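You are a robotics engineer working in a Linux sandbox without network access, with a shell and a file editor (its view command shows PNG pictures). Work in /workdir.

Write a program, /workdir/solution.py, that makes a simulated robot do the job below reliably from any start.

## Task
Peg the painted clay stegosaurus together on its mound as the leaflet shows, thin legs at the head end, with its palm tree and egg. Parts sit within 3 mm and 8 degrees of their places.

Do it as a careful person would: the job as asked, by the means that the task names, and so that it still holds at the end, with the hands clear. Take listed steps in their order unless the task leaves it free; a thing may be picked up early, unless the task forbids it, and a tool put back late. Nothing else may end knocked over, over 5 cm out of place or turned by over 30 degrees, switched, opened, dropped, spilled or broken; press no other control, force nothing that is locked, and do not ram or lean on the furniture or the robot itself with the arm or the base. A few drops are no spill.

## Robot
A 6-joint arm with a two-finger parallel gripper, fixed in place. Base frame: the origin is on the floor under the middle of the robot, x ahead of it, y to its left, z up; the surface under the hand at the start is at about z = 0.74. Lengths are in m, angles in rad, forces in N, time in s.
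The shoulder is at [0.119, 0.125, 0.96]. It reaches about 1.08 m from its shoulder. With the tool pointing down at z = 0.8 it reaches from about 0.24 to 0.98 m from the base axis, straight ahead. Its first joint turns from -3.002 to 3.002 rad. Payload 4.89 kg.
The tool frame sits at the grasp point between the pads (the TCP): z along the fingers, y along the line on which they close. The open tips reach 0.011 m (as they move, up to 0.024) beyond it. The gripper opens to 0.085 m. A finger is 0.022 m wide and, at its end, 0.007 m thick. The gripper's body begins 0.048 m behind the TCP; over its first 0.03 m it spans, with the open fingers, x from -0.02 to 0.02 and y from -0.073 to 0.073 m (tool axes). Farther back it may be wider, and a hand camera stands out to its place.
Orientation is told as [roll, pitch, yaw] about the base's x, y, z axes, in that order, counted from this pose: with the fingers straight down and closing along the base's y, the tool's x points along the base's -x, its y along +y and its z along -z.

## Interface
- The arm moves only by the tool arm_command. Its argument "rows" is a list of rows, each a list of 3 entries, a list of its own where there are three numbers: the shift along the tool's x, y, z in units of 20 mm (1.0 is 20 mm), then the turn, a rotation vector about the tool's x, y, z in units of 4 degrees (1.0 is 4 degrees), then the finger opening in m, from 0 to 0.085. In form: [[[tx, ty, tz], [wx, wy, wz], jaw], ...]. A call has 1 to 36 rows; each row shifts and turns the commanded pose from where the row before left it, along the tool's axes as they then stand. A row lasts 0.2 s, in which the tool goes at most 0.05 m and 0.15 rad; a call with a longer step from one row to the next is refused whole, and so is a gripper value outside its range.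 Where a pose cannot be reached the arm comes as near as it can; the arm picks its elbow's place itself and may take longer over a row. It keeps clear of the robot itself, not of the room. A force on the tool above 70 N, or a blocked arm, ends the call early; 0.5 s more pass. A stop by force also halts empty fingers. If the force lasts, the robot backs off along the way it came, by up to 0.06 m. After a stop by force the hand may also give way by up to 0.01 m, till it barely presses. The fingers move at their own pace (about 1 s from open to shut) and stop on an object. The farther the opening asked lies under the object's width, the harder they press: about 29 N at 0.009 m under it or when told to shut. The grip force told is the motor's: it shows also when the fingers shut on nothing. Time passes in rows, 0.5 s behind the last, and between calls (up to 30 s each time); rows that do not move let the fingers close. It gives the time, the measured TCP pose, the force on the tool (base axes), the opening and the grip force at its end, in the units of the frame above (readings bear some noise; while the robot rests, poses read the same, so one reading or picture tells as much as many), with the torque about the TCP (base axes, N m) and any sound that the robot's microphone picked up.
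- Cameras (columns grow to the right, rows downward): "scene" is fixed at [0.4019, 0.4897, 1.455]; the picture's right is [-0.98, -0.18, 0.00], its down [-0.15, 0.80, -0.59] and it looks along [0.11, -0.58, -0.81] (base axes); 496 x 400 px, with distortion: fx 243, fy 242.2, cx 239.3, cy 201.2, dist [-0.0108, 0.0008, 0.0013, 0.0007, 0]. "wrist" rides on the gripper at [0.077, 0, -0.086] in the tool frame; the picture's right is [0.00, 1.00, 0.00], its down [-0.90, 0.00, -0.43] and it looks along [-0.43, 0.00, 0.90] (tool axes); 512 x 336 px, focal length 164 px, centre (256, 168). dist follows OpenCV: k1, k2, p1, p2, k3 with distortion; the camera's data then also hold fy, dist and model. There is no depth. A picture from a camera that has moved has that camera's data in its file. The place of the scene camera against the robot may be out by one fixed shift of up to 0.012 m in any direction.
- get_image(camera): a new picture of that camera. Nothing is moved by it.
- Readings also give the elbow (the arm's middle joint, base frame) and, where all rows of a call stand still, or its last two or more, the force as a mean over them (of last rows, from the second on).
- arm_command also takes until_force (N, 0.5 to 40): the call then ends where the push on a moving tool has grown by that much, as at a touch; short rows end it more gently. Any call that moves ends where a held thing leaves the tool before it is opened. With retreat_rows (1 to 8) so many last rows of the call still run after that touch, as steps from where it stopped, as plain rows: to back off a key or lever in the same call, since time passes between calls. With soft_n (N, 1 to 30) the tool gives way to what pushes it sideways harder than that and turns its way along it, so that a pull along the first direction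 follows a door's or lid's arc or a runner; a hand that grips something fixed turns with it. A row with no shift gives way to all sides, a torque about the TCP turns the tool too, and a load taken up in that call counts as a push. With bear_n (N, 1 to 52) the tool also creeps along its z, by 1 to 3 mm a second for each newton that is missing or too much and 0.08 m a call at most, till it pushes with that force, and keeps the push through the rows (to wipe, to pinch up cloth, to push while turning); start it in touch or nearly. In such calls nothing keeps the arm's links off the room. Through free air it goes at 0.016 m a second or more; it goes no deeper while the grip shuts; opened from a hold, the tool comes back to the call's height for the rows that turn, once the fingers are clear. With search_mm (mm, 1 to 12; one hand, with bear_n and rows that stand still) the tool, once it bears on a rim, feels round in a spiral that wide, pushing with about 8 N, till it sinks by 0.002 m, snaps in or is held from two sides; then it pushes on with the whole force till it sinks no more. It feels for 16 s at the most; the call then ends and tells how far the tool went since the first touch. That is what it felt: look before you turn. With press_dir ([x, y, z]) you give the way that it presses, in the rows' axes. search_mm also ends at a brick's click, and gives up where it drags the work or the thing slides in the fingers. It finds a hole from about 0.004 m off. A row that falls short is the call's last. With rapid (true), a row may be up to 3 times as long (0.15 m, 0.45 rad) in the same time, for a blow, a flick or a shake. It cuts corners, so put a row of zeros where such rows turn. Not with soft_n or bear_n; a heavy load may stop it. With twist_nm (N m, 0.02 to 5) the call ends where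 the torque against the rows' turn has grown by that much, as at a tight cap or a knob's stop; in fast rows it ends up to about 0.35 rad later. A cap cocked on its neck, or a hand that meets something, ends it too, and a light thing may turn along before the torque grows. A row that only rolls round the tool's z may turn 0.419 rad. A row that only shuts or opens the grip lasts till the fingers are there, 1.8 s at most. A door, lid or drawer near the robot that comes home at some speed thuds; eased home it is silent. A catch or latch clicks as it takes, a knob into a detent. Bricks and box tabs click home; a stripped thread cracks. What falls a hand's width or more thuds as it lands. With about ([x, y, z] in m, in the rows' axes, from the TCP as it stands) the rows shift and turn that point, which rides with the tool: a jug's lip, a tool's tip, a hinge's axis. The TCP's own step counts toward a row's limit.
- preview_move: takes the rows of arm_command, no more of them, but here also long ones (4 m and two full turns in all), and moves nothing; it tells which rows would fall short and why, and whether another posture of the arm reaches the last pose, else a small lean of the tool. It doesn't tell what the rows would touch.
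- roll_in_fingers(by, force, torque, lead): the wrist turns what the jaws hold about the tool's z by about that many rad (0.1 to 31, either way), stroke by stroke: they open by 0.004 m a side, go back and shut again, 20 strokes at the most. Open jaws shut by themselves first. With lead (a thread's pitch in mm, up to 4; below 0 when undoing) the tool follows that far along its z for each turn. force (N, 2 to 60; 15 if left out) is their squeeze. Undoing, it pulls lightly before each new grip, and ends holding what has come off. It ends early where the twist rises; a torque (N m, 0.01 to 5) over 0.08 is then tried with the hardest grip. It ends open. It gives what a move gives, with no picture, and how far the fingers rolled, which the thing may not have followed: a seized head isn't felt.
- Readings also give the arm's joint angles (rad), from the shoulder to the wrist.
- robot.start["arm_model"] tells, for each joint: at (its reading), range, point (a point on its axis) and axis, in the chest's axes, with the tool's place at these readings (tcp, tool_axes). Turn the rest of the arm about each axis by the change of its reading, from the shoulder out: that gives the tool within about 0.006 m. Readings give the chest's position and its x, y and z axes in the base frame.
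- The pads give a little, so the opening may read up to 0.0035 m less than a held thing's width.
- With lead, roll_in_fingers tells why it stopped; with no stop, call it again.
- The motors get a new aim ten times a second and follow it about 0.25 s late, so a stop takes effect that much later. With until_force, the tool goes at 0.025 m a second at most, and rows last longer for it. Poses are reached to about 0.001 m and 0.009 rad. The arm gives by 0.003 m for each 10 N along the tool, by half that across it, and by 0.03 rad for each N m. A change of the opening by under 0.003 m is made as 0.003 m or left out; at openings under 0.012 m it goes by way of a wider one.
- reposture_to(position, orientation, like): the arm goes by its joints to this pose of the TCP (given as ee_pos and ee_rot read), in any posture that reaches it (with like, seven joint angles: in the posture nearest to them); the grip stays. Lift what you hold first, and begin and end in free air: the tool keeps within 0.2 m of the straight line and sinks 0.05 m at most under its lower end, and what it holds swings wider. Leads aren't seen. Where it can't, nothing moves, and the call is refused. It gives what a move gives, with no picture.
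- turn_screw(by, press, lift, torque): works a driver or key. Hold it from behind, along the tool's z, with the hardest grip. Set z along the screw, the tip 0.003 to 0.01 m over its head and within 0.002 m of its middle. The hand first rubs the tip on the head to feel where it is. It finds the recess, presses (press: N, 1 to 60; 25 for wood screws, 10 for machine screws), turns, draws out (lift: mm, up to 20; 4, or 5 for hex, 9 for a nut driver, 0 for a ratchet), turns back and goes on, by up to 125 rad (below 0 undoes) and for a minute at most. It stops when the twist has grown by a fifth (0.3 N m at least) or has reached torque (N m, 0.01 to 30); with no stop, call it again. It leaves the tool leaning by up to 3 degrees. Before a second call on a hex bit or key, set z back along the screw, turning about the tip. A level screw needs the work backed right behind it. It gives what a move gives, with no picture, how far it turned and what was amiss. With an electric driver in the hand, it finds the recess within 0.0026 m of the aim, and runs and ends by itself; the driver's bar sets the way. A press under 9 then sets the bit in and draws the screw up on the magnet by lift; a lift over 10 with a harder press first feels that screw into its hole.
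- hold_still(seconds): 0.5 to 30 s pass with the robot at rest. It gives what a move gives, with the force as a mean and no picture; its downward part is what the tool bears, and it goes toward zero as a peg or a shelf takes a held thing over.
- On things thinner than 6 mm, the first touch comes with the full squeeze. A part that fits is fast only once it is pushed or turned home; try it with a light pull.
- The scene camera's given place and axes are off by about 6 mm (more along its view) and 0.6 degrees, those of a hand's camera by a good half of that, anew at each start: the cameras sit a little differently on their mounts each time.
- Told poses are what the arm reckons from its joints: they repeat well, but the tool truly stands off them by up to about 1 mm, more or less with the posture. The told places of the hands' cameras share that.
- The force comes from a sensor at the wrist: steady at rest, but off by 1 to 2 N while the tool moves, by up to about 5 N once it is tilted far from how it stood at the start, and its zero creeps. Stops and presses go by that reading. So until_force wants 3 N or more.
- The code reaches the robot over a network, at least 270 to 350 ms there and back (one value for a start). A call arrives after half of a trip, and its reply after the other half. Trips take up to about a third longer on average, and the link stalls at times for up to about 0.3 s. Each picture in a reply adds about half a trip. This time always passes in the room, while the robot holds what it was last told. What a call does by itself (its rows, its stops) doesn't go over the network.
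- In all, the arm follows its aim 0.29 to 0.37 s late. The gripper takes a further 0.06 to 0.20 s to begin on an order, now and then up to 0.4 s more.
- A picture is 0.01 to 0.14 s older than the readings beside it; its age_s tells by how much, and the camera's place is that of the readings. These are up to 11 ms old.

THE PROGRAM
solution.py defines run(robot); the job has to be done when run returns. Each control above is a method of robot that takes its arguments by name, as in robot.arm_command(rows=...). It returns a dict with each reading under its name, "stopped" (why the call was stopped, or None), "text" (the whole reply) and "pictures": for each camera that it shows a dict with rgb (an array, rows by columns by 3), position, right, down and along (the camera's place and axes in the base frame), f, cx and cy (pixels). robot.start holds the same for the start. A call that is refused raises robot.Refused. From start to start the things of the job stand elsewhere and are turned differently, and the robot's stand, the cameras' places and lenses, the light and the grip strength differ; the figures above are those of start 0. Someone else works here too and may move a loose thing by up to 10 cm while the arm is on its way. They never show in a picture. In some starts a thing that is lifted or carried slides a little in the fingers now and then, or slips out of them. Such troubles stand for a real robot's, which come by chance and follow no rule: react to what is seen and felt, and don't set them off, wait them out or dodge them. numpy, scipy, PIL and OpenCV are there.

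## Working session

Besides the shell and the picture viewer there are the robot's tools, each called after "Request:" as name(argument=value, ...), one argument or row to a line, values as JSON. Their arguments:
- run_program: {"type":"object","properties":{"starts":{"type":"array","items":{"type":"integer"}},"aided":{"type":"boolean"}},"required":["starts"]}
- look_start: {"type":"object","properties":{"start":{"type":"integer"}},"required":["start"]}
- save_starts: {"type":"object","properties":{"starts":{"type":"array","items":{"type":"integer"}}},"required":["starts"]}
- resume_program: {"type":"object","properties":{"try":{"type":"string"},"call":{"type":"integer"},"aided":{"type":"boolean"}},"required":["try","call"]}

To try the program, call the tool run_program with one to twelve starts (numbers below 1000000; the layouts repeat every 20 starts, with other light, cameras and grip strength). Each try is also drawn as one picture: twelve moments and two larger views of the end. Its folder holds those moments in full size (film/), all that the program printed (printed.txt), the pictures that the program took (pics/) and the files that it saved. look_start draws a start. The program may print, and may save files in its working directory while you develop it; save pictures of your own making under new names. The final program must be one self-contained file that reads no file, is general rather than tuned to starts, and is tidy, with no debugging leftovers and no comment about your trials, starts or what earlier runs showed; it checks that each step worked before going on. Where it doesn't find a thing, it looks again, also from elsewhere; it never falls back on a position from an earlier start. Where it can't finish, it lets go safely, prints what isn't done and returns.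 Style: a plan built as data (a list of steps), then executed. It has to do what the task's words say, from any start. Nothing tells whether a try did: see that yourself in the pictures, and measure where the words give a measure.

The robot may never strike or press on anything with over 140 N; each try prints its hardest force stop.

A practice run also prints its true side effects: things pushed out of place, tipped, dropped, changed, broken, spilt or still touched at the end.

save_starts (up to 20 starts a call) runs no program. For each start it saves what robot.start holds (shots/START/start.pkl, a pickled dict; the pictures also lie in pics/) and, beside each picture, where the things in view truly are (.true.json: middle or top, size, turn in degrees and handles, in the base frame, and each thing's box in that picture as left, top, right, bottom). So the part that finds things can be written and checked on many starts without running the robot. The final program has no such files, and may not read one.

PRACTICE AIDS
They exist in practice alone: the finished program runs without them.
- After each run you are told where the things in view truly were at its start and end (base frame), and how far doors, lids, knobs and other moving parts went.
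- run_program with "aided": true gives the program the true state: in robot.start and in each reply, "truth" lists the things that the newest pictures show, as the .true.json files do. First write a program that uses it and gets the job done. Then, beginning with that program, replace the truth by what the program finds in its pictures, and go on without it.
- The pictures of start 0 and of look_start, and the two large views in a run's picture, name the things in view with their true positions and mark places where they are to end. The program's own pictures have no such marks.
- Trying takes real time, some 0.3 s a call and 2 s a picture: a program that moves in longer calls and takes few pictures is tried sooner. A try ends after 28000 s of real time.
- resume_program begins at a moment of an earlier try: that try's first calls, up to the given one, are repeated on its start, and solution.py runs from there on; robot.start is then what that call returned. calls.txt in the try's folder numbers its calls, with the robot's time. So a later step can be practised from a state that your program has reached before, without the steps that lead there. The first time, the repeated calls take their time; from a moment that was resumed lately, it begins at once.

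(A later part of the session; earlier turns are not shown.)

```bash
cd /workdir && cat src/a_geom.py src/b_kit.py src/c_hand.py src/e_arm.py src/f_plan.py
```

```text
"""Peg the clay stegosaurus together on its mound, in the order of the leaflet.

The wrist camera is first calibrated on the holes of the mound. Parts are found by their paint and
measured by fitting outline models to the pictures. PLAN lists the steps; each one is picked,
measured in the hand, pegged in under a force guard, let go and checked by eye.
"""
from collections import namedtuple
from itertools import chain, islice, permutations, product

import cv2
import numpy as np
from scipy.optimize import least_squares
from scipy.spatial import ConvexHull
from scipy.spatial.transform import Rotation

MM = 0.001
DEG = np.pi / 180
X, Y, Z = np.eye(3)


# ---------------------------------------------------------------------------------------------
# Poses: 4 x 4 matrices, metres and radians
# ---------------------------------------------------------------------------------------------

def pose(place=(0, 0, 0), axes=np.eye(3)):
    T = np.eye(4)
    T[:3, :3], T[:3, 3] = axes, place
    return T


def turn(vector, about=(0, 0, 0)):
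    """The rotation by this rotation vector about a point."""
    R = Rotation.from_rotvec(vector).as_matrix()
    return pose(np.asarray(about) - R @ about, R)


def flat_pose(x, y, z, yaw):
    return pose((x, y, z)) @ turn(Z * yaw)


def shifted(T, shift):
    return pose(shift) @ T


def at_height(T, z):
    return shifted(T, Z * (z - T[2, 3]))


def inverse(T):
    return pose(-T[:3, :3].T @ T[:3, 3], T[:3, :3].T)


def apply(T, points):
    return np.asarray(points) @ T[:3, :3].T + T[:3, 3]


def unit(vector):
    return vector / np.linalg.norm(vector)


def rotvec(T):
    return Rotation.from_matrix(T[:3, :3]).as_rotvec()


def heading(T):
    return np.arctan2(T[1, 0], T[0, 0])


def roll_of(T):
    return np.arctan2(T[2, 1], T[2, 2])


def angle_between(a, b):
    return np.arccos(np.clip(a @ b, -1, 1))


def swing(a, b):
    """The shortest rotation vector that takes direction a to direction b."""
    axis = np.cross(a, b)
    size = np.linalg.norm(axis)
    return axis / size * angle_between(a, b) if size > 1e-9 else np.zeros(3)


def ramp(value, zero, one):
    return np.clip((value - zero) / (one - zero), 0, 1)


# ---------------------------------------------------------------------------------------------
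# The kit. Sizes are in mm. A part's frame has its origin at the foot, x toward the head, z up.
# ---------------------------------------------------------------------------------------------

MOUND_HEIGHT = 20 * MM
RACK_HEIGHT = 14 * MM
BOARD_THICKNESS = 12 * MM
TABLE_GUESS = 0.74

Piece = namedtuple("Piece", "paint points normal", defaults=[None])

# A solid is bounded by planes that face these ways.
FACINGS = np.unique([np.round(unit(np.array(v, float)), 6) for v in product(range(-2, 3), repeat=3) if any(v)], axis=0)


def lathe(profile, count=24):
    """Points of a round solid, from (z, radius) pairs."""
    angles = np.arange(count) * 2 * np.pi / count
    return np.array([[r * np.cos(a), r * np.sin(a), z] for z, r in profile for a in angles]) * MM


def loft(sections, power=2.0, count=40):
    """Points of a flat-bellied solid, from (x, half width, half height, middle height) sections."""
    angles = np.arange(count) * 2 * np.pi / count
    ring = np.c_[np.cos(angles), np.sin(angles)]
    ring = np.sign(ring) * abs(ring) ** (2 / power)
    return np.array([[x, w * a, max(0, z + h * b)] for x, w, h, z in sections for a, b in ring]) * MM


def block(xs, ys, zs):
    return np.array(list(product(xs, ys, zs)), float) * MM


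def round_hole(x, y, z, radius):
    return Piece("hole", lathe([(z, radius)], 16) + np.array([x, y, 0]) * MM, Z)


class Kind:
    """A sort of part: convex pieces, how it stands in the kit, and where it is gripped.

    symmetry: the turns about z that leave it the same (0 for a round part).
    stand: the height of its foot over the board. sunk: how deep it stands in its rack.
    grip: the point between the pads, the width there, and how far the tips reach past that point.
    wobble: the degrees by which it may tilt between the pads.
    play: how far it may stand from where it was fixed, in mm along and degrees about its own axes.
    rolls: whether it is long and round about x, so that it may lie on its side or back.
    """

    def __init__(self, name, pieces, symmetry=1, stand=0.0, grip=((0, 0, 0), 0, 0), wobble=0.0,
                 play=(1, 1, 0.05, 0.01, 0.01, 0.3), rolls=False):
        self.name, self.pieces, self.symmetry = name, pieces, symmetry
        self.wobble, self.play, self.rolls = wobble, play, rolls
        self.paint = pieces[0].paint
        self.stand = stand * MM
        self.sunk = RACK_HEIGHT - self.stand if stand else 0.0
        self.grip_point, self.width, self.overlap = np.array(grip[0]) * MM, grip[1] * MM, grip[2] * MM
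        self.solids = [piece.points for piece in pieces if piece.paint != "hole"]
        self.points = np.vstack(self.solids)
        self.middle = (self.points.min(0) + self.points.max(0)) / 2
        painted = np.vstack([piece.points for piece in pieces if piece.paint == self.paint])
        self.paint_middle = (painted.min(0) + painted.max(0)) / 2
        self.paint_radius = np.linalg.norm(painted - self.paint_middle, axis=1).max()
        self.painted_area = ConvexHull(painted).area / 4
        self.radius = np.linalg.norm(self.points - self.middle, axis=1).max()
        self.bounds = np.array([(points @ FACINGS.T).max(0) for points in self.solids])
        self.skin = np.vstack([skin_points(points, np.clip(self.radius / 20, 2.5 * MM, 6 * MM))
                               for points in self.solids])

    def gap(self, points):
        """The least distance of points in this frame from the part; below 0 where one lies inside."""
        points = points[np.linalg.norm(points - self.middle, axis=1) < self.radius + 0.03]
        heights = points @ FACINGS.T
        return min((heights - bounds).max(1).min(initial=0.03) for bounds in self.bounds)


class Thing:
    """A part and its pose; home is the pose that it began with, views are the pictures that it was found in.

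    standing: whether it stands upright on the board or in a rack.
    """

    def __init__(self, kind, T, views=(), standing=False):
        self.kind, self.pose, self.home, self.views, self.standing = kind, T, T, list(views), standing

    @property
    def middle(self):
        return apply(self.pose, self.kind.middle)

    def solids(self):
        return [apply(self.pose, points) for points in self.kind.solids]

    def hides(self, eye, points):
        """Which points lie behind this thing, as seen from the eye."""
        back = inverse(self.pose)
        start = apply(back, eye)
        rays = apply(back, points) - start
        passing = np.linalg.norm(np.cross(self.kind.middle - start, rays), axis=1) / np.linalg.norm(rays, axis=1)
        near, hidden = passing < self.kind.radius, np.zeros(len(points), bool)
        if near.any():
            rates = rays[near] @ FACINGS.T + 1e-12
            for bounds in self.kind.bounds:
                shares = (bounds - FACINGS @ start) / rates
                enter, leave = np.where(rates < 0, shares, 0).max(1), np.where(rates > 0, shares, 9).min(1)
                hidden[near] |= (enter < leave) & (enter < 0.98)
        return hidden


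def skin_points(points, gap):
    """Points spread over the surface of a convex solid, about a gap apart."""
    faces = points[ConvexHull(points, qhull_options="QJ").simplices]
    spread = []
    for a, b, c in faces:
        n = int(max(np.linalg.norm(b - a), np.linalg.norm(c - a), np.linalg.norm(c - b)) / gap) + 1
        i, j = np.triu_indices(n + 1)
        spread.append(a + np.outer(i / n, b - a) + np.outer((j - i) / n, c - a))
    spread = np.vstack(spread)
    return spread[np.unique(np.round(spread / gap), axis=0, return_index=True)[1]]


def leg_kind(name, radius):
    return Kind(name, [
        Piece("green", lathe([(18.3, radius - 0.17), (44.5, radius - 0.68), (46, radius - 1.68)], 32)),
        Piece("cuff", lathe([(12, radius), (17.5, radius)])),
        Piece(None, lathe([(0, 1.8), (1.5, 2.6), (12, 2.6)], 12)),
        Piece("peg", lathe([(46, 2.6), (54.5, 2.6), (56, 1.7)], 12)),
    ], symmetry=0, stand=2, grip=((0, 0, 30), 2 * radius, 12))


def plate_kind(paint, half_width, waist, top):
    outline = [(5.5, 15), (half_width, waist - 1), (half_width, waist + 1), (1.2, top)]
    blade = np.vstack([block((-x, x), (-3.2, 3.2), [z]) for x, z in outline])
    return Kind(paint + " plate", [Piece(paint, blade), Piece(paint, block((-5.7, 5.7), (-2.6, 2.6), (0, 16)))],
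                symmetry=2, stand=2, grip=((0, 0, 28), 7, 6))


def body_kind():
    half = [(0, 28, 41.3), (22, 27.8, 40.5), (40, 25.9, 39), (54, 23.3, 34), (64, 20.4, 29.8), (71.7, 16.5, 24)]
    pieces = [Piece("green", loft([(s * x, w, h, 15.7) for x, w, h in half for s in (-1, 1) if x or s > 0], 2.38))]
    for x, z, slope in [(-52, 50.4, 2.1), (-27, 55.4, 0.75), (0, 56.6, 0), (27, 55.4, -0.75), (52, 50.4, -2.1)]:
        rim = np.vstack([block([x + s * 6.1], (-3.03, 3.03), [z + s * slope]) for s in (-1, 1)])
        pieces.append(Piece("hole", rim, Z))
    pieces += [Piece("hole", block([s * 71.7], (-4, 4), (10, 18)), s * X) for s in (-1, 1)]
    return Kind("body", pieces, symmetry=2, grip=((0, 0, 22), 57, 10), play=(1.5, 1, 0.2, 0.4, 0.4, 0.7), rolls=True)


def crown_kind():
    angles = np.arange(16) * np.pi / 8
    leaf = np.array([[17.85 + 8.8 * np.cos(a), 5.2 * np.sin(a), z] for a in angles for z in (11.4, 15.8)]) * MM
    pieces = [Piece("green", apply(turn(Z * k * np.pi / 4), leaf)) for k in range(8)]
    return Kind("palm crown", pieces + [Piece("green", lathe([(0, 8.4), (20, 8), (26, 3)]))],
                symmetry=8, grip=((0, 0, 13.5), 54, 8.5))


THIN_LEG = leg_kind("thin leg", 10)
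THICK_LEG = leg_kind("thick leg", 13)
BODY = body_kind()
HEAD = Kind("head", [
    Piece("green", loft([(0, 14.76, 15.6, 10.72), (31.3, 11.59, 12.17, 10.84)])),
    Piece("green", loft([(29.3, 11.83, 11.18, 9.67), (34.3, 13.55, 13.06, 9.89), (41.3, 13.69, 13.69, 9.6),
                         (49.3, 11.64, 12.32, 9.64), (56.3, 9.34, 9.33, 9.19), (61.3, 5.28, 5.43, 9.51),
                         (63, 2, 1.8, 9.57)])),
    Piece("peg", block((-17.3, 0), (-4, 4), (7, 15))),
], grip=((27, 0, 10.5), 26, 7.5), rolls=True)
HEAD_EYES = np.array([[46.5, 11, 17], [46.5, -11, 17]]) * MM
TAIL = Kind("tail", [
    Piece("green", loft([(0, 14.87, 15.7, 10.4), (-30.8, 12.84, 13.33, 9), (-62.8, 9.97, 11.97, 7.78),
                         (-88.8, 7.54, 8.44, 7.06), (-91.1, 5.53, 6.21, 7)])),
    Piece("peg", block((0, 17.5), (-4, 4), (7, 15))),
    round_hole(-48, 0, 20.7, 2.06), round_hole(-76, 0, 16.6, 2.06),
], grip=((-30, 0, 9.5), 26, 7), play=(1.5, 1, 0.4, 1, 1, 1), rolls=True)
YELLOW_PLATE = plate_kind("yellow", 9.5, 24.3, 34.9)
ORANGE_PLATE = plate_kind("orange", 11.1, 26.5, 40)
RED_PLATE = plate_kind("red", 12.5, 29.6, 47)
SPIKE = Kind("tail spike", [
    Piece("cream", lathe([(17.2, 5), (20, 6.2), (26, 5.9), (34, 4), (43.5, 0.8)], 20)),
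    Piece("peg", lathe([(0, 1.1), (1.2, 1.8), (17, 1.8)], 12)),
], symmetry=0, stand=1, grip=((0, 0, 22.5), 12, 5.5), wobble=3)
EGG = Kind("egg", [
    Piece("blue", lathe([(0, 6), (3.5, 8), (11, 9.7), (17, 9.6), (22, 7.7), (25.5, 5), (27.8, 1)], 32)),
], symmetry=0, stand=7, grip=((0, 0, 14.5), 20, 4))
TRUNK = Kind("palm trunk", [
    Piece("bark", lathe([(12, 8.6), (60, 7.9), (110.5, 6.85)])),
    Piece(None, lathe([(0, 2), (1.5, 3), (12, 3)], 12)),
    Piece("peg", lathe([(111, 3.2), (119, 3.2), (121, 2)], 12)),
], symmetry=0, stand=2, grip=((0, 0, 90), 15.2, 8), play=(0.5, 0.5, 0.2, 1, 1, 0.01))
CROWN = crown_kind()

# The mound's frame lies on its top, amid the four leg holes; the egg's hollow is at the head end.
MOUND_HOLES = np.array([[30, 15.5, 0], [30, -15.5, 0], [-30, 15.5, 0], [-30, -15.5, 0], [-82, -43, 0]]) * MM
MOUND_OUTLINE = np.array([[128 * np.sign(np.cos(a)) * abs(np.cos(a)) ** 0.5,
                           72 * np.sign(np.sin(a)) * abs(np.sin(a)) ** 0.5, z]
                          for a in np.arange(40) * np.pi / 20 for z in (-20, 0)]) * MM
MOUND = Kind("mound", [Piece(None, MOUND_OUTLINE), round_hole(75, 36, 0, 9)]
             + [round_hole(x, y, 0, 2.8) for x, y, _ in MOUND_HOLES / MM])


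def rack_hole(kind):
    """The radius in mm of the hole in which a part stands in its rack; 0 for a slot."""
    return 0 if kind.symmetry else {SPIKE: 2.3, EGG: 9}.get(kind, 3.2)


def rack_kind(slots):
    """The strip that holds parts of these kinds at these poses; its frame lies on its top."""
    places = np.array([T[:2, 3] for _, T in slots]) / MM
    pieces = [Piece(None, block(*zip(places.min(0) - 19, places.max(0) + 19), (-RACK_HEIGHT / MM, 0)))]
    for (kind, T), (x, y) in zip(slots, places):
        if rack_hole(kind):
            pieces.append(round_hole(x, y, 0, rack_hole(kind)))
        else:
            pieces.append(Piece("hole", apply(at_height(T, 0), block((-6.5, 6.5), (-3.4, 3.4), [0])), Z))
    return Kind("rack", pieces)


# What the kit holds, in the order in which it is told apart: large things first.
CONTENTS = [BODY, TAIL, HEAD, CROWN, THICK_LEG, THICK_LEG, THIN_LEG, THIN_LEG, TRUNK, EGG, RED_PLATE,
            ORANGE_PLATE, ORANGE_PLATE, YELLOW_PLATE, YELLOW_PLATE, SPIKE, SPIKE]


# ---------------------------------------------------------------------------------------------
# The hand, as boxes in the tool frame
# ---------------------------------------------------------------------------------------------

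DOWN = pose(axes=np.diag([-1.0, 1.0, -1.0]))
WIDE_OPEN = 0.085
ARM_BASE, HOUSING_RADIUS = np.array([0.06, 0, 0.96]), 0.06


def tip_reach(opening):
    """How far the finger tips stand beyond the tool point."""
    return 0.024 - 0.057 * (1 - np.sqrt(1 - ((opening / 2 - 0.0063) / 0.057) ** 2))


def finger_boxes(opening):
    """Pads, finger links and palm, each as its low and its high corner."""
    tip, inner = tip_reach(opening) / MM, opening / 2 / MM
    boxes = [[(-20, -73, -80), (20, 73, -48)]]
    for half_depth, near, far, low, high in [
            (11, inner, inner + 7.5, tip - 38, tip),
            (11, inner + 6, inner + 14, tip - 38, tip - 17),
            (19.5, inner + 1, inner + 20, tip - 52, tip - 38),
            (19.5, min(inner + 1, 0.6 * inner + 8), min(inner + 45, 75), -50, tip - 50)]:
        boxes += [[(-half_depth, near, low), (half_depth, far, high)],
                  [(-half_depth, -far, low), (half_depth, -near, high)]]
    return np.array(boxes) * MM


WRIST_BOXES = np.array([[(-39, -48, -135), (39, 48, -72)], [(-52, -52, -300), (52, 52, -135)],
                        [(30, -24, -125), (102, 24, -76)]]) * MM


def hand_boxes(opening):
    return np.concatenate([finger_boxes(opening), WRIST_BOXES])


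def box_clearance(boxes, points):
    """The least distance of any point from any box; below 0 where one lies inside."""
    points = points[((points > boxes[:, 0].min(0) - 0.02) & (points < boxes[:, 1].max(0) + 0.02)).all(1)]
    if len(points) == 0:
        return 0.02
    gaps = np.maximum(boxes[:, None, 0] - points, points - boxes[:, None, 1])
    return (np.linalg.norm(np.maximum(gaps, 0), axis=2) + np.minimum(gaps.max(2), 0)).min()


def box_corners(boxes):
    return np.array([corner for box in boxes for corner in product(*box.T)])


def lowest(T, points):
    return apply(T, points)[:, 2].min()


def way_out(tool):
    """The steepest direction in which the open pads slide off a part."""
    closing = tool[:3, 1]
    return unit(Z - closing * closing[2])


def wrist_joints(tool):
    """The middles of the wrist's three housings, from the hand back to the forearm."""
    last = tool[:3, 3] - 0.242 * tool[:3, 2]
    x, y, _ = last - ARM_BASE
    bearing = np.arctan2(y, x) - np.arcsin(0.134 / np.hypot(x, y))
    left = np.array([-np.sin(bearing), np.cos(bearing), 0])
    middle = last + 0.1 * unit(np.cross(left, tool[:3, 2]))
    return np.array([last, middle, middle - 0.134 * left])
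# ---------------------------------------------------------------------------------------------
# The arm
# ---------------------------------------------------------------------------------------------

MAX_ROWS = 36
MAX_YAW, MAX_LEAN, MAX_STRETCH = 140 * DEG, 61 * DEG, 0.785

# The arm reaches its poses in whole steps of about this length and angle.
GRID, NOTCH = 1.08 * MM, 0.009


def tool_pose(place, yaw=0.0, pitch=0.0):
    """A pose of the tool: fingers down, pitched about the closing line, then turned about the vertical."""
    return pose(place) @ turn(Z * yaw) @ turn(Y * pitch) @ DOWN


def yaw_and_lean(tool):
    """A tool pose's turn about the vertical, and the rotation vector of its lean before that turn."""
    _, _, z, w = Rotation.from_matrix((tool @ DOWN)[:3, :3]).as_quat()
    yaw = (2 * np.arctan2(z, w) + np.pi) % (2 * np.pi) - np.pi
    return yaw, rotvec(turn(-Z * yaw) @ tool @ DOWN)


def reachable(tool):
    """Whether the arm takes up this pose with some room left in its joints."""
    yaw, lean = yaw_and_lean(tool)
    if abs(yaw) > MAX_YAW or np.linalg.norm(lean) > MAX_LEAN:
        return False
    last, middle, forearm = wrist_joints(tool)
    return np.linalg.norm(forearm - ARM_BASE) < MAX_STRETCH and unit(middle - last) @ tool[:3, 0] > -0.96


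def within_reach(tool):
    """A pose drawn in toward the robot as far as the arm's length demands."""
    while np.linalg.norm(wrist_joints(tool)[2] - ARM_BASE) > MAX_STRETCH:
        tool = shifted(tool, unit(ARM_BASE - at_height(tool, ARM_BASE[2])[:3, 3]) * 5 * MM)
    return tool


def between(start, goal, shares):
    """Tool poses on the straight way; the wrist never turns through its back."""
    (yaw_a, lean_a), (yaw_b, lean_b) = yaw_and_lean(start), yaw_and_lean(goal)
    return [pose(start[:3, 3] + share * (goal - start)[:3, 3]) @ turn(Z * (yaw_a + share * (yaw_b - yaw_a)))
            @ turn(lean_a + share * (lean_b - lean_a)) @ DOWN for share in shares]


def separation(start, goal):
    """The length of that way and the angle turned along it."""
    (yaw_a, lean_a), (yaw_b, lean_b) = yaw_and_lean(start), yaw_and_lean(goal)
    return np.linalg.norm((goal - start)[:3, 3]), np.hypot(yaw_b - yaw_a, np.linalg.norm(lean_b - lean_a))


def nudged(T, nudge):
    """A pose shifted by the first three numbers and turned about its origin by the last three."""
    return pose(nudge[:3]) @ turn(nudge[3:], T[:3, 3]) @ T


def whole_steps(tool, goal, point, inward):
    """The nudge of whole steps that best brings a point of the tool onto its line to the goal.

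    The shift does the coarse part; a notch of lean moves the point by less and does the rest.
    """
    across = np.eye(3) - np.outer(inward, inward)
    miss, askew = apply(goal, point) - apply(tool, point), rotvec(goal @ inverse(tool))
    options = []
    for notches in product((0, -1, 1), repeat=3):
        lean = np.array(notches) * NOTCH
        rest = across @ (miss - np.cross(lean, tool[:3, :3] @ point))
        shift = np.round(rest / GRID) * GRID
        cost = (np.linalg.norm(across @ (rest - shift)) + 1.2 * np.sum((askew - lean) ** 2)
                + 0.12 * MM * (lean.any() or shift.any()) + 0.02 * MM * np.count_nonzero(lean))
        options.append((cost, np.r_[shift, lean]))
    return min(options, key=lambda option: option[0])[1]


class Arm:
    """Moves the tool through poses; keeps the latest readings, and as aim the pose that was commanded."""

    def __init__(self, robot):
        self.robot, self.reading = robot, robot.start
        self.aim, self.jaw = self.pose, min(self.width, WIDE_OPEN)
        self.camera = Camera(inverse(self.pose) @ told_camera_pose(robot.start["pictures"]["wrist"]))

    @property
    def pose(self):
        axes = Rotation.from_euler("xyz", self.reading["ee_rot"]).as_matrix()
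        return pose(self.reading["ee_pos"], axes) @ DOWN

    @property
    def width(self):
        return self.reading["grip_width"]

    @property
    def force(self):
        return np.array(self.reading["ft_force"], float)

    def follow(self, legs, rest=1, **options):
        """Go along legs, each a goal and the shift per row; False if the arm was stopped on the way."""
        rows = []
        for goal, pace in legs:
            length, angle = separation(self.aim, goal)
            count = int(np.ceil(max(length / pace, angle / min(0.13, 6 * pace)) - 1e-3))
            steps = np.r_[0.5, np.ones(count - 1), 0.5] if count > 1 else np.ones(count)
            for T in between(self.aim, goal, np.cumsum(steps) / max(count, 1)):
                step, self.aim = inverse(self.aim) @ T, T
                rows.append([(step[:3, 3] / 0.02).tolist(), (rotvec(step) / (4 * DEG)).tolist(), self.jaw])
        rows += [[[0, 0, 0], [0, 0, 0], self.jaw]] * rest
        for first in range(0, len(rows), MAX_ROWS):
            self.reading = self.robot.arm_command(rows=rows[first:first + MAX_ROWS], **options)
            if self.reading["stopped"]:
                self.aim = self.pose
                return False
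        length, angle = separation(self.aim, self.pose)
        if length > 6 * MM or angle > 3 * DEG:
            self.aim = self.pose
            return False
        return True

    def feel(self, goals, force, pace=4 * MM):
        """Go slowly through these poses till the push grows by this force; True if it did not."""
        return self.follow([(goal, pace) for goal in goals], until_force=force)

    def grip(self, opening):
        self.jaw = float(np.clip(opening, 0, WIDE_OPEN))
        self.follow([])

    def look(self):
        return View(self.robot.get_image(camera="wrist")["pictures"]["wrist"], self.camera, self.width)
# ---------------------------------------------------------------------------------------------
# The plan, in the order of the leaflet
# ---------------------------------------------------------------------------------------------

class Step:
    """Put a part of this kind on its host: seat and way are in the host's frame.

    depth: how far the peg goes in.
    short: how far from its seat the part is let go, where the host bears no push; with 0 it is pushed home.
    sag: the degrees by which the part hangs down once it is let go.
    lean: the degrees by which it is set toward the head, to stand upright on a host that sags.
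    """

    def __init__(self, name, kind, host, seat, yaw=0.0, way=-Z, depth=12.0, short=0.0, sag=0.0, lean=0.0):
        self.name, self.kind, self.host, self.way = name, kind, host, way
        self.depth, self.short = depth * MM, short * MM
        self.seat = flat_pose(*np.array(seat) * MM, yaw) @ turn(Y * lean * DEG, Z * self.depth * 0.7)
        reach = kind.points @ way
        self.tip = kind.points[reach > reach.max() - 0.1 * MM].mean(0)
        self.level = way[2] == 0
        self.hover = self.depth + (5 if self.level else 14) * MM
        self.sag = turn(np.cross(way, Z) * sag * DEG, self.tip)


PLAN = [
    Step("front right leg", THIN_LEG, "mound", (30, -15.5, -12)),
    Step("hind right leg", THICK_LEG, "mound", (-30, -15.5, -12)),
    Step("front left leg", THIN_LEG, "mound", (30, 15.5, -12)),
    Step("hind left leg", THICK_LEG, "mound", (-30, 15.5, -12)),
    Step("body", BODY, "mound", (0, 0, 33.8), depth=10),
    Step("head", HEAD, "body", (73.2, 0, 3.2), way=-X, depth=15.9, sag=2),
    Step("tail", TAIL, "body", (-73.2, 0, 3.1), way=X, depth=16.1, sag=2.3),
    Step("front yellow plate", YELLOW_PLATE, "body", (52, 0, 36), depth=14.4),
    Step("front orange plate", ORANGE_PLATE, "body", (27, 0, 43.2)),
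    Step("red plate", RED_PLATE, "body", (0, 0, 45)),
    Step("hind orange plate", ORANGE_PLATE, "body", (-27, 0, 43.2)),
    Step("hind yellow plate", YELLOW_PLATE, "body", (-52, 0, 36), depth=14.4),
    Step("inner tail spike", SPIKE, "tail", (-48.5, 0, 3.7), depth=17, short=2, lean=2.5),
    Step("outer tail spike", SPIKE, "tail", (-76.5, 0, 3.1), depth=13.5, short=2, lean=3.5),
    Step("egg", EGG, "mound", (75, 36, -7), depth=7),
    Step("palm trunk", TRUNK, "mound", (-82, -43, -12)),
    Step("palm crown", CROWN, "palm trunk", (0, 0, 112), depth=9),
]
```

```bash
cd /workdir && cat src/g_scene.py src/i_peg.py
```

```text
# ---------------------------------------------------------------------------------------------
# What is known of the table, and what the hand has to keep clear of
# ---------------------------------------------------------------------------------------------

GOOD_SUPPORT, SOME_SUPPORT, GOOD_LIKENESS = 0.55, 0.35, 0.6


class Obstacles:
    """Points on things, and the ground: the table, the board, and what the work stands on."""

    def __init__(self, points, ground, level):
        self.points, self.ground, self.level = points, ground, level
        self.ground_points = np.vstack([np.zeros((0, 3))] + [apply(thing.pose, thing.kind.skin) for thing in ground])

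    def gaps(self, tool, boxes, held=None):
        """How far the hand, with the wrist and what it holds, is from things and from the ground at this pose."""
        corners, joints = apply(tool, box_corners(boxes)), wrist_joints(tool)
        feet = np.vstack([corners, joints - Z * HOUSING_RADIUS]
                         + ([apply(tool @ held.pose, held.kind.points)] if held else []))
        gaps = []
        for points in (self.points, self.ground_points):
            points = points[points[:, 2] > feet[:, 2].min() - 0.02]
            high = points[points[:, 2] > joints[:, 2].min() - HOUSING_RADIUS - 0.02]
            points = apply(inverse(tool), points)
            gaps.append(min(box_clearance(boxes, points),
                            np.linalg.norm(high[:, None] - joints, axis=2).min(initial=1) - HOUSING_RADIUS,
                            held.kind.gap(apply(inverse(held.pose), points)) if held else np.inf))
        if gaps[1] < 6 * MM:
            gaps += [thing.kind.gap(apply(inverse(thing.pose), corners)) for thing in self.ground]
        return np.array([gaps[0], min(*gaps[1:], (feet[:, 2] - self.level(feet)).min())])


class Scene:
    """The board, the loose parts, and by name what is fixed: the mound, the racks and the pegged parts."""

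    def __init__(self, board):
        self.board, self.loose, self.fixed, self.slots = board, [], {}, []

    @property
    def floor(self):
        return self.board.frame[2, 3]

    def ground_level(self, points, margin=0.008):
        """The height of the board under points that lie over it, or within the margin; else that of the table."""
        return np.where(self.board.holds(points, margin), self.floor, self.floor - BOARD_THICKNESS)

    def things(self, but=()):
        return [thing for thing in self.loose + list(self.fixed.values()) if thing not in but]

    def parts(self, but=()):
        return [thing for thing in self.things(but) if thing.kind in CONTENTS]

    def missing(self):
        """The kinds that are not all known, each with the number that lacks."""
        known = [thing.kind for thing in self.things()]
        return {kind: CONTENTS.count(kind) - known.count(kind) for kind in CONTENTS
                if CONTENTS.count(kind) > known.count(kind)}

    def unknown_height(self):
        """How high a missing part may reach."""
        heights = [kind.points[:, 2].max() for kind in self.missing()]
        return self.floor + (MOUND_HEIGHT + max(heights) if heights else 0)

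    def seat(self, step):
        return self.fixed[step.host].pose @ step.seat

    def obstacles(self, but=(), host=None):
        """A host counts as ground. A leaning fence behind the board stands for the leaflet."""
        depth, length = self.board.half_size
        fence = apply(self.board.frame, [[depth + 0.02 + 0.4 * z, y, z] for z in np.arange(0, 0.2, 0.01)
                                         for y in np.arange(-length, length, 0.01)])
        parts = self.parts(but=[*but, host])
        return Obstacles(np.vstack([fence] + [apply(part.pose, part.kind.skin) for part in parts]),
                         self.things(but=[*but, *parts]), self.ground_level)

    def measure(self, part, views, slack, reaches=REACHES):
        """Fit a loose part; slack is in mm."""
        spin = 0.01 if part.kind.symmetry == 0 else 2 * slack
        spread, floor = (slack, slack, slack, 2 * slack, 2 * slack, spin), -np.inf
        if part.standing:
            spread, floor = (slack, slack, 0.2, 0.05, 0.05, spin), self.floor + part.kind.stand + part.kind.sunk + MM
        return fit(part.kind, part.pose, views, spread, frame=part.pose @ pose(part.kind.middle), reaches=reaches,
                   floor=floor, others=self.parts(but=[part]))

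    def lies(self, part):
        return not part.standing and part not in self.fixed.values()

    def settle(self, part):
        if self.lies(part):
            levels = self.floor + np.array([-BOARD_THICKNESS, 0, RACK_HEIGHT, MOUND_HEIGHT])
            part.pose = settled(part.kind, part.pose, levels)

    def measure_host(self, step, views):
        """Measure what a part goes into; False if the pictures show that it is not where it was."""
        host = self.fixed[step.host]
        result = fit(host.kind, host.home, views, host.kind.play, frame=host.home, others=self.parts(but=[host]))
        if result.support > 0.4:
            host.pose = result.pose
        return result.support > 0.3 or result.seen < 10

    def find_host(self, step, views):
        """Search round about for a host that has slid, and take along what stands with it; False if it is not seen."""
        host = self.fixed[step.host]
        work = [thing for thing in self.fixed.values() if (thing.kind.name == "rack") == (host.kind.name == "rack")]

        def tried(shift):
            others = [Thing(part.kind, shifted(part.pose, shift)) for part in self.parts(but=[host]) if part in work]
            result = fit(host.kind, shifted(host.home, shift), views, (4, 4, 0.05, 0.01, 0.01, 2), others=others,
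                         reaches=WIDE_REACHES)
            return result.support * (result.seen >= 10) - 8 * np.linalg.norm(shift), result.pose

        shifts = block(range(-24, 25, 4), range(-24, 25, 4), [0])
        merit, T = max(map(tried, shifts), key=lambda item: item[0])
        if merit < 0.4:
            return False
        change = T @ inverse(host.home)
        for thing in work:
            thing.pose, thing.home = change @ thing.pose, change @ thing.home
        return True

    def stand_off(self, step, views):
        """How far a pegged part stands out of its hole; None if the pictures do not show it there."""
        part = self.fixed[step.name]
        self.measure_host(step, views)
        seat = self.seat(step) @ step.sag
        home = seat @ turn(Z * heading(inverse(self.fixed[step.host].home @ step.seat) @ part.home))
        spread = (*(0.7 + 2.5 * abs(step.way)), 2, 2, 2 if part.kind.symmetry else 0.01)
        result = min((fit(part.kind, home, views, spread, frame=seat, others=self.parts(but=[part]),
                          first=-step.way * out * MM) for out in (0, 6)), key=lambda result: result.misfit)
        if result.support < 0.4 or angle_between(result.pose[:3, 2], home[:3, 2]) > 12 * DEG:
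            return None
        part.pose = result.pose
        return (home - result.pose)[:3, 3] @ seat[:3, :3] @ step.way

    def free_masks(self, views):
        """Per view, the pixels that neither the hand nor a known part takes up."""
        known = [points for thing in self.parts() for points in thing.solids()]
        return [1 - (view.hand_mask() | view.cover(known, grow=1)) for view in views]

    def candidates(self, kind, views, count):
        """Standing parts of this kind that the pictures may show, each with its support, the surest first."""
        rest = pose(Z * (self.floor + kind.stand))
        guesses = propose(kind, rest, self.floor + kind.stand + kind.sunk, self.board, views,
                          self.free_masks(views), count)
        if kind.symmetry == 1:
            guesses += [turn(Z * np.pi, apply(T, kind.paint_middle)) @ T for T in guesses]
        found = []
        for T in guesses:
            middle = apply(T, kind.middle)
            near = sorted((view for view in views if view.sees(middle[None])[0]),
                          key=lambda view: np.linalg.norm(view.eye[:3, 3] - middle))[:3]
            result = self.measure(Thing(kind, T, standing=True), near, 4, reaches=WIDE_REACHES)
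            found.append((result.support, Thing(kind, result.pose, near, standing=True)))
        return sorted(found, key=lambda item: -item[0])

    def is_free(self, point):
        return all(part.kind.gap(apply(inverse(part.pose), point[None])) > 2 * MM for part in self.parts())

    def add_standing(self, views):
        """Note the missing parts that these pictures show standing."""
        for kind, wanted in self.missing().items():
            for support, part in self.candidates(kind, views, wanted + 3):
                if support > GOOD_SUPPORT and kind in self.missing() and self.is_free(part.middle):
                    self.loose.append(part)

    def add_racks(self):
        """A rack runs along the board under each row of parts that stand sunk."""
        rows = {}
        for part in sorted(self.loose, key=lambda part: part.middle[0]):
            if part.standing and part.kind.stand:
                T = inverse(shifted(self.board.frame, Z * RACK_HEIGHT)) @ part.pose
                rows.setdefault(next((x for x in rows if abs(x - T[0, 3]) < 0.015), T[0, 3]), []).append((part.kind, T))
        for number, slots in enumerate(rows.values()):
            self.fixed[f"rack {number}"] = Thing(rack_kind(slots), shifted(self.board.frame, Z * RACK_HEIGHT))
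            self.slots += [(f"rack {number}", kind, T) for kind, T in slots]

    def free_slots(self, part):
        """Steps that stand a part in a free hole of a rack, the nearest first."""
        kind, depth = part.kind, part.kind.sunk / MM
        steps = [Step(kind.name, kind, rack, (*T[:2, 3] / MM, -depth), heading(T), depth=depth, short=depth / 2.4)
                 for rack, owner, T in self.slots if rack_hole(owner) == rack_hole(kind)]
        steps = [step for step in steps if all(np.linalg.norm((other.middle - self.seat(step)[:3, 3])[:2]) > 0.015
                                               for other in self.parts(but=[part]))]
        return sorted(steps, key=lambda step: np.linalg.norm(self.seat(step)[:3, 3] - part.middle))

    def suspects(self, kind, views):
        """Places on and around the board that show unexplained paint of this kind, the likeliest first."""
        places, suits = [], []
        for view, mask in zip(views, self.free_masks(views)):
            for place, _, suit in zip(*blobs(view, mask, kind, self.floor + 0.01)):
                x, y, _ = apply(inverse(self.board.frame), place)
                depth, length = self.board.half_size
                if suit > 0 and -depth - 0.2 < x < depth + 0.04 and abs(y) < length + 0.15:
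                    places.append(place)
                    suits.append(suit)
        places, suits, found = np.array(places).reshape(-1, 3), np.array(suits), []
        near = np.linalg.norm(places[:, None] - places, axis=2) < 0.035
        while suits.any():
            group = near[(near @ suits).argmax()] * suits
            found.append(group @ places / group.sum())
            suits = suits * (group == 0)
        return found

    def make_out(self, kind, views, near):
        """The part of this kind that close pictures show near a point, any way up, and its likeness."""
        masks = self.free_masks(views)
        middle = locate(kind, views, masks, near)
        if middle is None:
            return 0.0, None
        parts = []
        for rotations in tumbles(kind):
            guesses = [pose(middle) @ R @ pose(-kind.paint_middle) for R in rotations]
            guesses.sort(key=lambda T: -likeness(kind, T, views, masks))
            parts += [Thing(kind, T, views) for T in guesses[:4]]
        for part, slack in product(parts, (5, 3)):
            part.pose = self.measure(part, views, slack, WIDE_REACHES).pose
        parts += [part for support, part in self.candidates(kind, views, 3) if support > GOOD_SUPPORT]

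        def score(part):
            seen = likeness(kind, part.pose, views, masks) + self.measure(part, views, 1, REACHES[2:]).support
            sunk = self.ground_level(part.middle, -0.01) - lowest(part.pose, kind.points)
            return seen / 2 - 0.2 * ramp(sunk, 2 * MM, 8 * MM) + 0.02 * part.pose[2, 2] + 0.03 * part.standing

        best, part = max(((score(part), part) for part in parts), key=lambda item: item[0])
        if kind.rolls:
            part = self.with_true_roll(part, views)
        self.settle(part)
        return best, part

    def with_true_roll(self, part, views):
        """A long round part looks much the same on its back, so every turn about its length is tried."""
        kind = part.kind
        guesses = [part.pose @ turn(X * roll * DEG, kind.grip_point) for roll in range(0, 360, 15)]
        fits = [fit(kind, T, views, (3, 3, 3, 5, 6, 3), frame=T @ pose(kind.grip_point), others=self.parts())
                for T in guesses]
        T = min(fits, key=lambda one: one.misfit + (0.3 * eyes_missed(one.pose, views) if kind is HEAD else 0)).pose
        if abs(roll_of(T)) > 18 * DEG or abs(T[2, 0]) > 4 * DEG or abs(T[2, 3] - self.floor) > 3.5 * MM:
            return Thing(kind, T, views)
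        part = Thing(kind, flat_pose(*T[:2, 3], self.floor, heading(T)), views, standing=True)
        part.pose = self.measure(part, views, 3).pose
        return part
# ---------------------------------------------------------------------------------------------
# Putting a peg in its hole
# ---------------------------------------------------------------------------------------------

FAST, CARRY, SLOW = 0.04, 0.03, 0.005
TOUCH, LEAD_IN = 3.0, 5.0

# Where to try next, in mm across the way in, when a peg meets the rim of its hole.
SEARCH = [(0, 0), (0, 0), (1.4, 0), (-1.4, 0), (0, 1.3), (0, -1.3), (2.8, 0), (-2.8, 0),
          (1.4, 1.3), (-1.4, 1.3), (1.4, -1.3), (-1.4, -1.3)]


class Pegging:
    """One go at a hole with the held part. Its progress is told as the way that is left to the seat."""

    def __init__(self, arm, scene, held, step, way, offset=(0, 0)):
        self.arm, self.scene, self.held, self.step, self.way = arm, scene, held, step, way
        self.inward = scene.seat(step)[:3, :3] @ step.way
        first = Z if step.level else unit(np.cross(arm.pose[:3, 1], self.inward))
        self.shift = (offset[0] * first + offset[1] * np.cross(self.inward, first)) * MM
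        self.tip, self.nudge, self.free = apply(held.pose, step.tip), np.zeros(6), arm.force
        self.bearable = 2.0 if step.level else 1.0 if 0 < step.short < 3 * MM else np.inf

    def tool(self, left):
        return shifted(entry(self.scene, self.step, self.way, left), self.shift) @ inverse(self.held.pose)

    def left(self):
        return (apply(self.tool(0), self.tip) - apply(self.arm.pose, self.tip)) @ self.inward

    def resistance(self):
        return (self.free - self.arm.force) @ self.inward

    def advance(self, lefts, force, pace=4 * MM):
        return self.arm.feel([nudged(self.tool(left), self.nudge) for left in lefts], force, pace)

    def line_up(self):
        """Bring the peg's tip onto the hole's axis, just before the mouth; False if it met something."""
        going = True
        for left in self.step.depth + np.array((4.4, 3.3, 2.2) if self.step.level else (6.5, 4.3, 2.2)) * MM:
            going = going and self.advance([left], TOUCH)
            correction = whole_steps(self.arm.pose, self.tool(left), self.tip, self.inward)
            self.nudge += correction
            self.nudge[:3] += self.inward * np.round((self.left() - left) / GRID) * GRID * going
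            if not correction.any():
                break
        self.free = self.arm.force
        return going

    def enter(self):
        """True once the tip has passed the mouth."""
        depth = self.step.depth
        if self.line_up():
            self.advance([depth + MM, depth - 2 * MM, depth - 4.5 * MM], LEAD_IN, 3 * MM)
        return self.left() < depth - 2.5 * MM and self.resistance() < self.bearable

    def drive_home(self):
        """True once the part is felt to be home, or is so near that it drops there when it is let go."""
        step = self.step
        obstacles = self.scene.obstacles(host=self.scene.fixed[step.host])
        room = obstacles.gaps(self.tool(step.short), hand_boxes(release_opening(self.way.grasp)))[1]
        cramped = room < 0.5 * MM and not step.level
        stop = max(2 * MM, step.short + (2 * MM - room if cramped else 0))
        self.advance([np.clip(step.depth - 7 * MM, stop, max(self.left(), stop)), stop], LEAD_IN)
        if self.left() > stop + 2.5 * MM:
            return False
        if cramped or step.short:
            return self.resistance() < self.bearable
        for beyond in (1.5, 3, 4.5):
            if not self.advance([-beyond * MM], LEAD_IN, 2 * MM) or self.resistance() > 1.8:
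                return self.left() < min(4.5 * MM, step.depth - 4 * MM)
        return False

    def straighten(self):
        """The tail swings in its socket; the peg that is in it draws it back into line with the mound."""
        host = self.scene.fixed[self.step.host]
        side = host.home[:3, 1]
        steps = np.round(((host.home - host.pose) @ self.step.seat)[:3, 3] @ side / GRID)
        if host.kind is TAIL and steps:
            self.arm.feel([shifted(self.arm.aim, side * steps * GRID)], TOUCH, MM)

    def back_out(self):
        lefts = [left for left in (self.step.depth - 7 * MM, self.step.depth - 2 * MM) if left > self.left()]
        self.arm.follow([(nudged(self.tool(left), self.nudge), SLOW) for left in lefts + [self.step.hover]])
```

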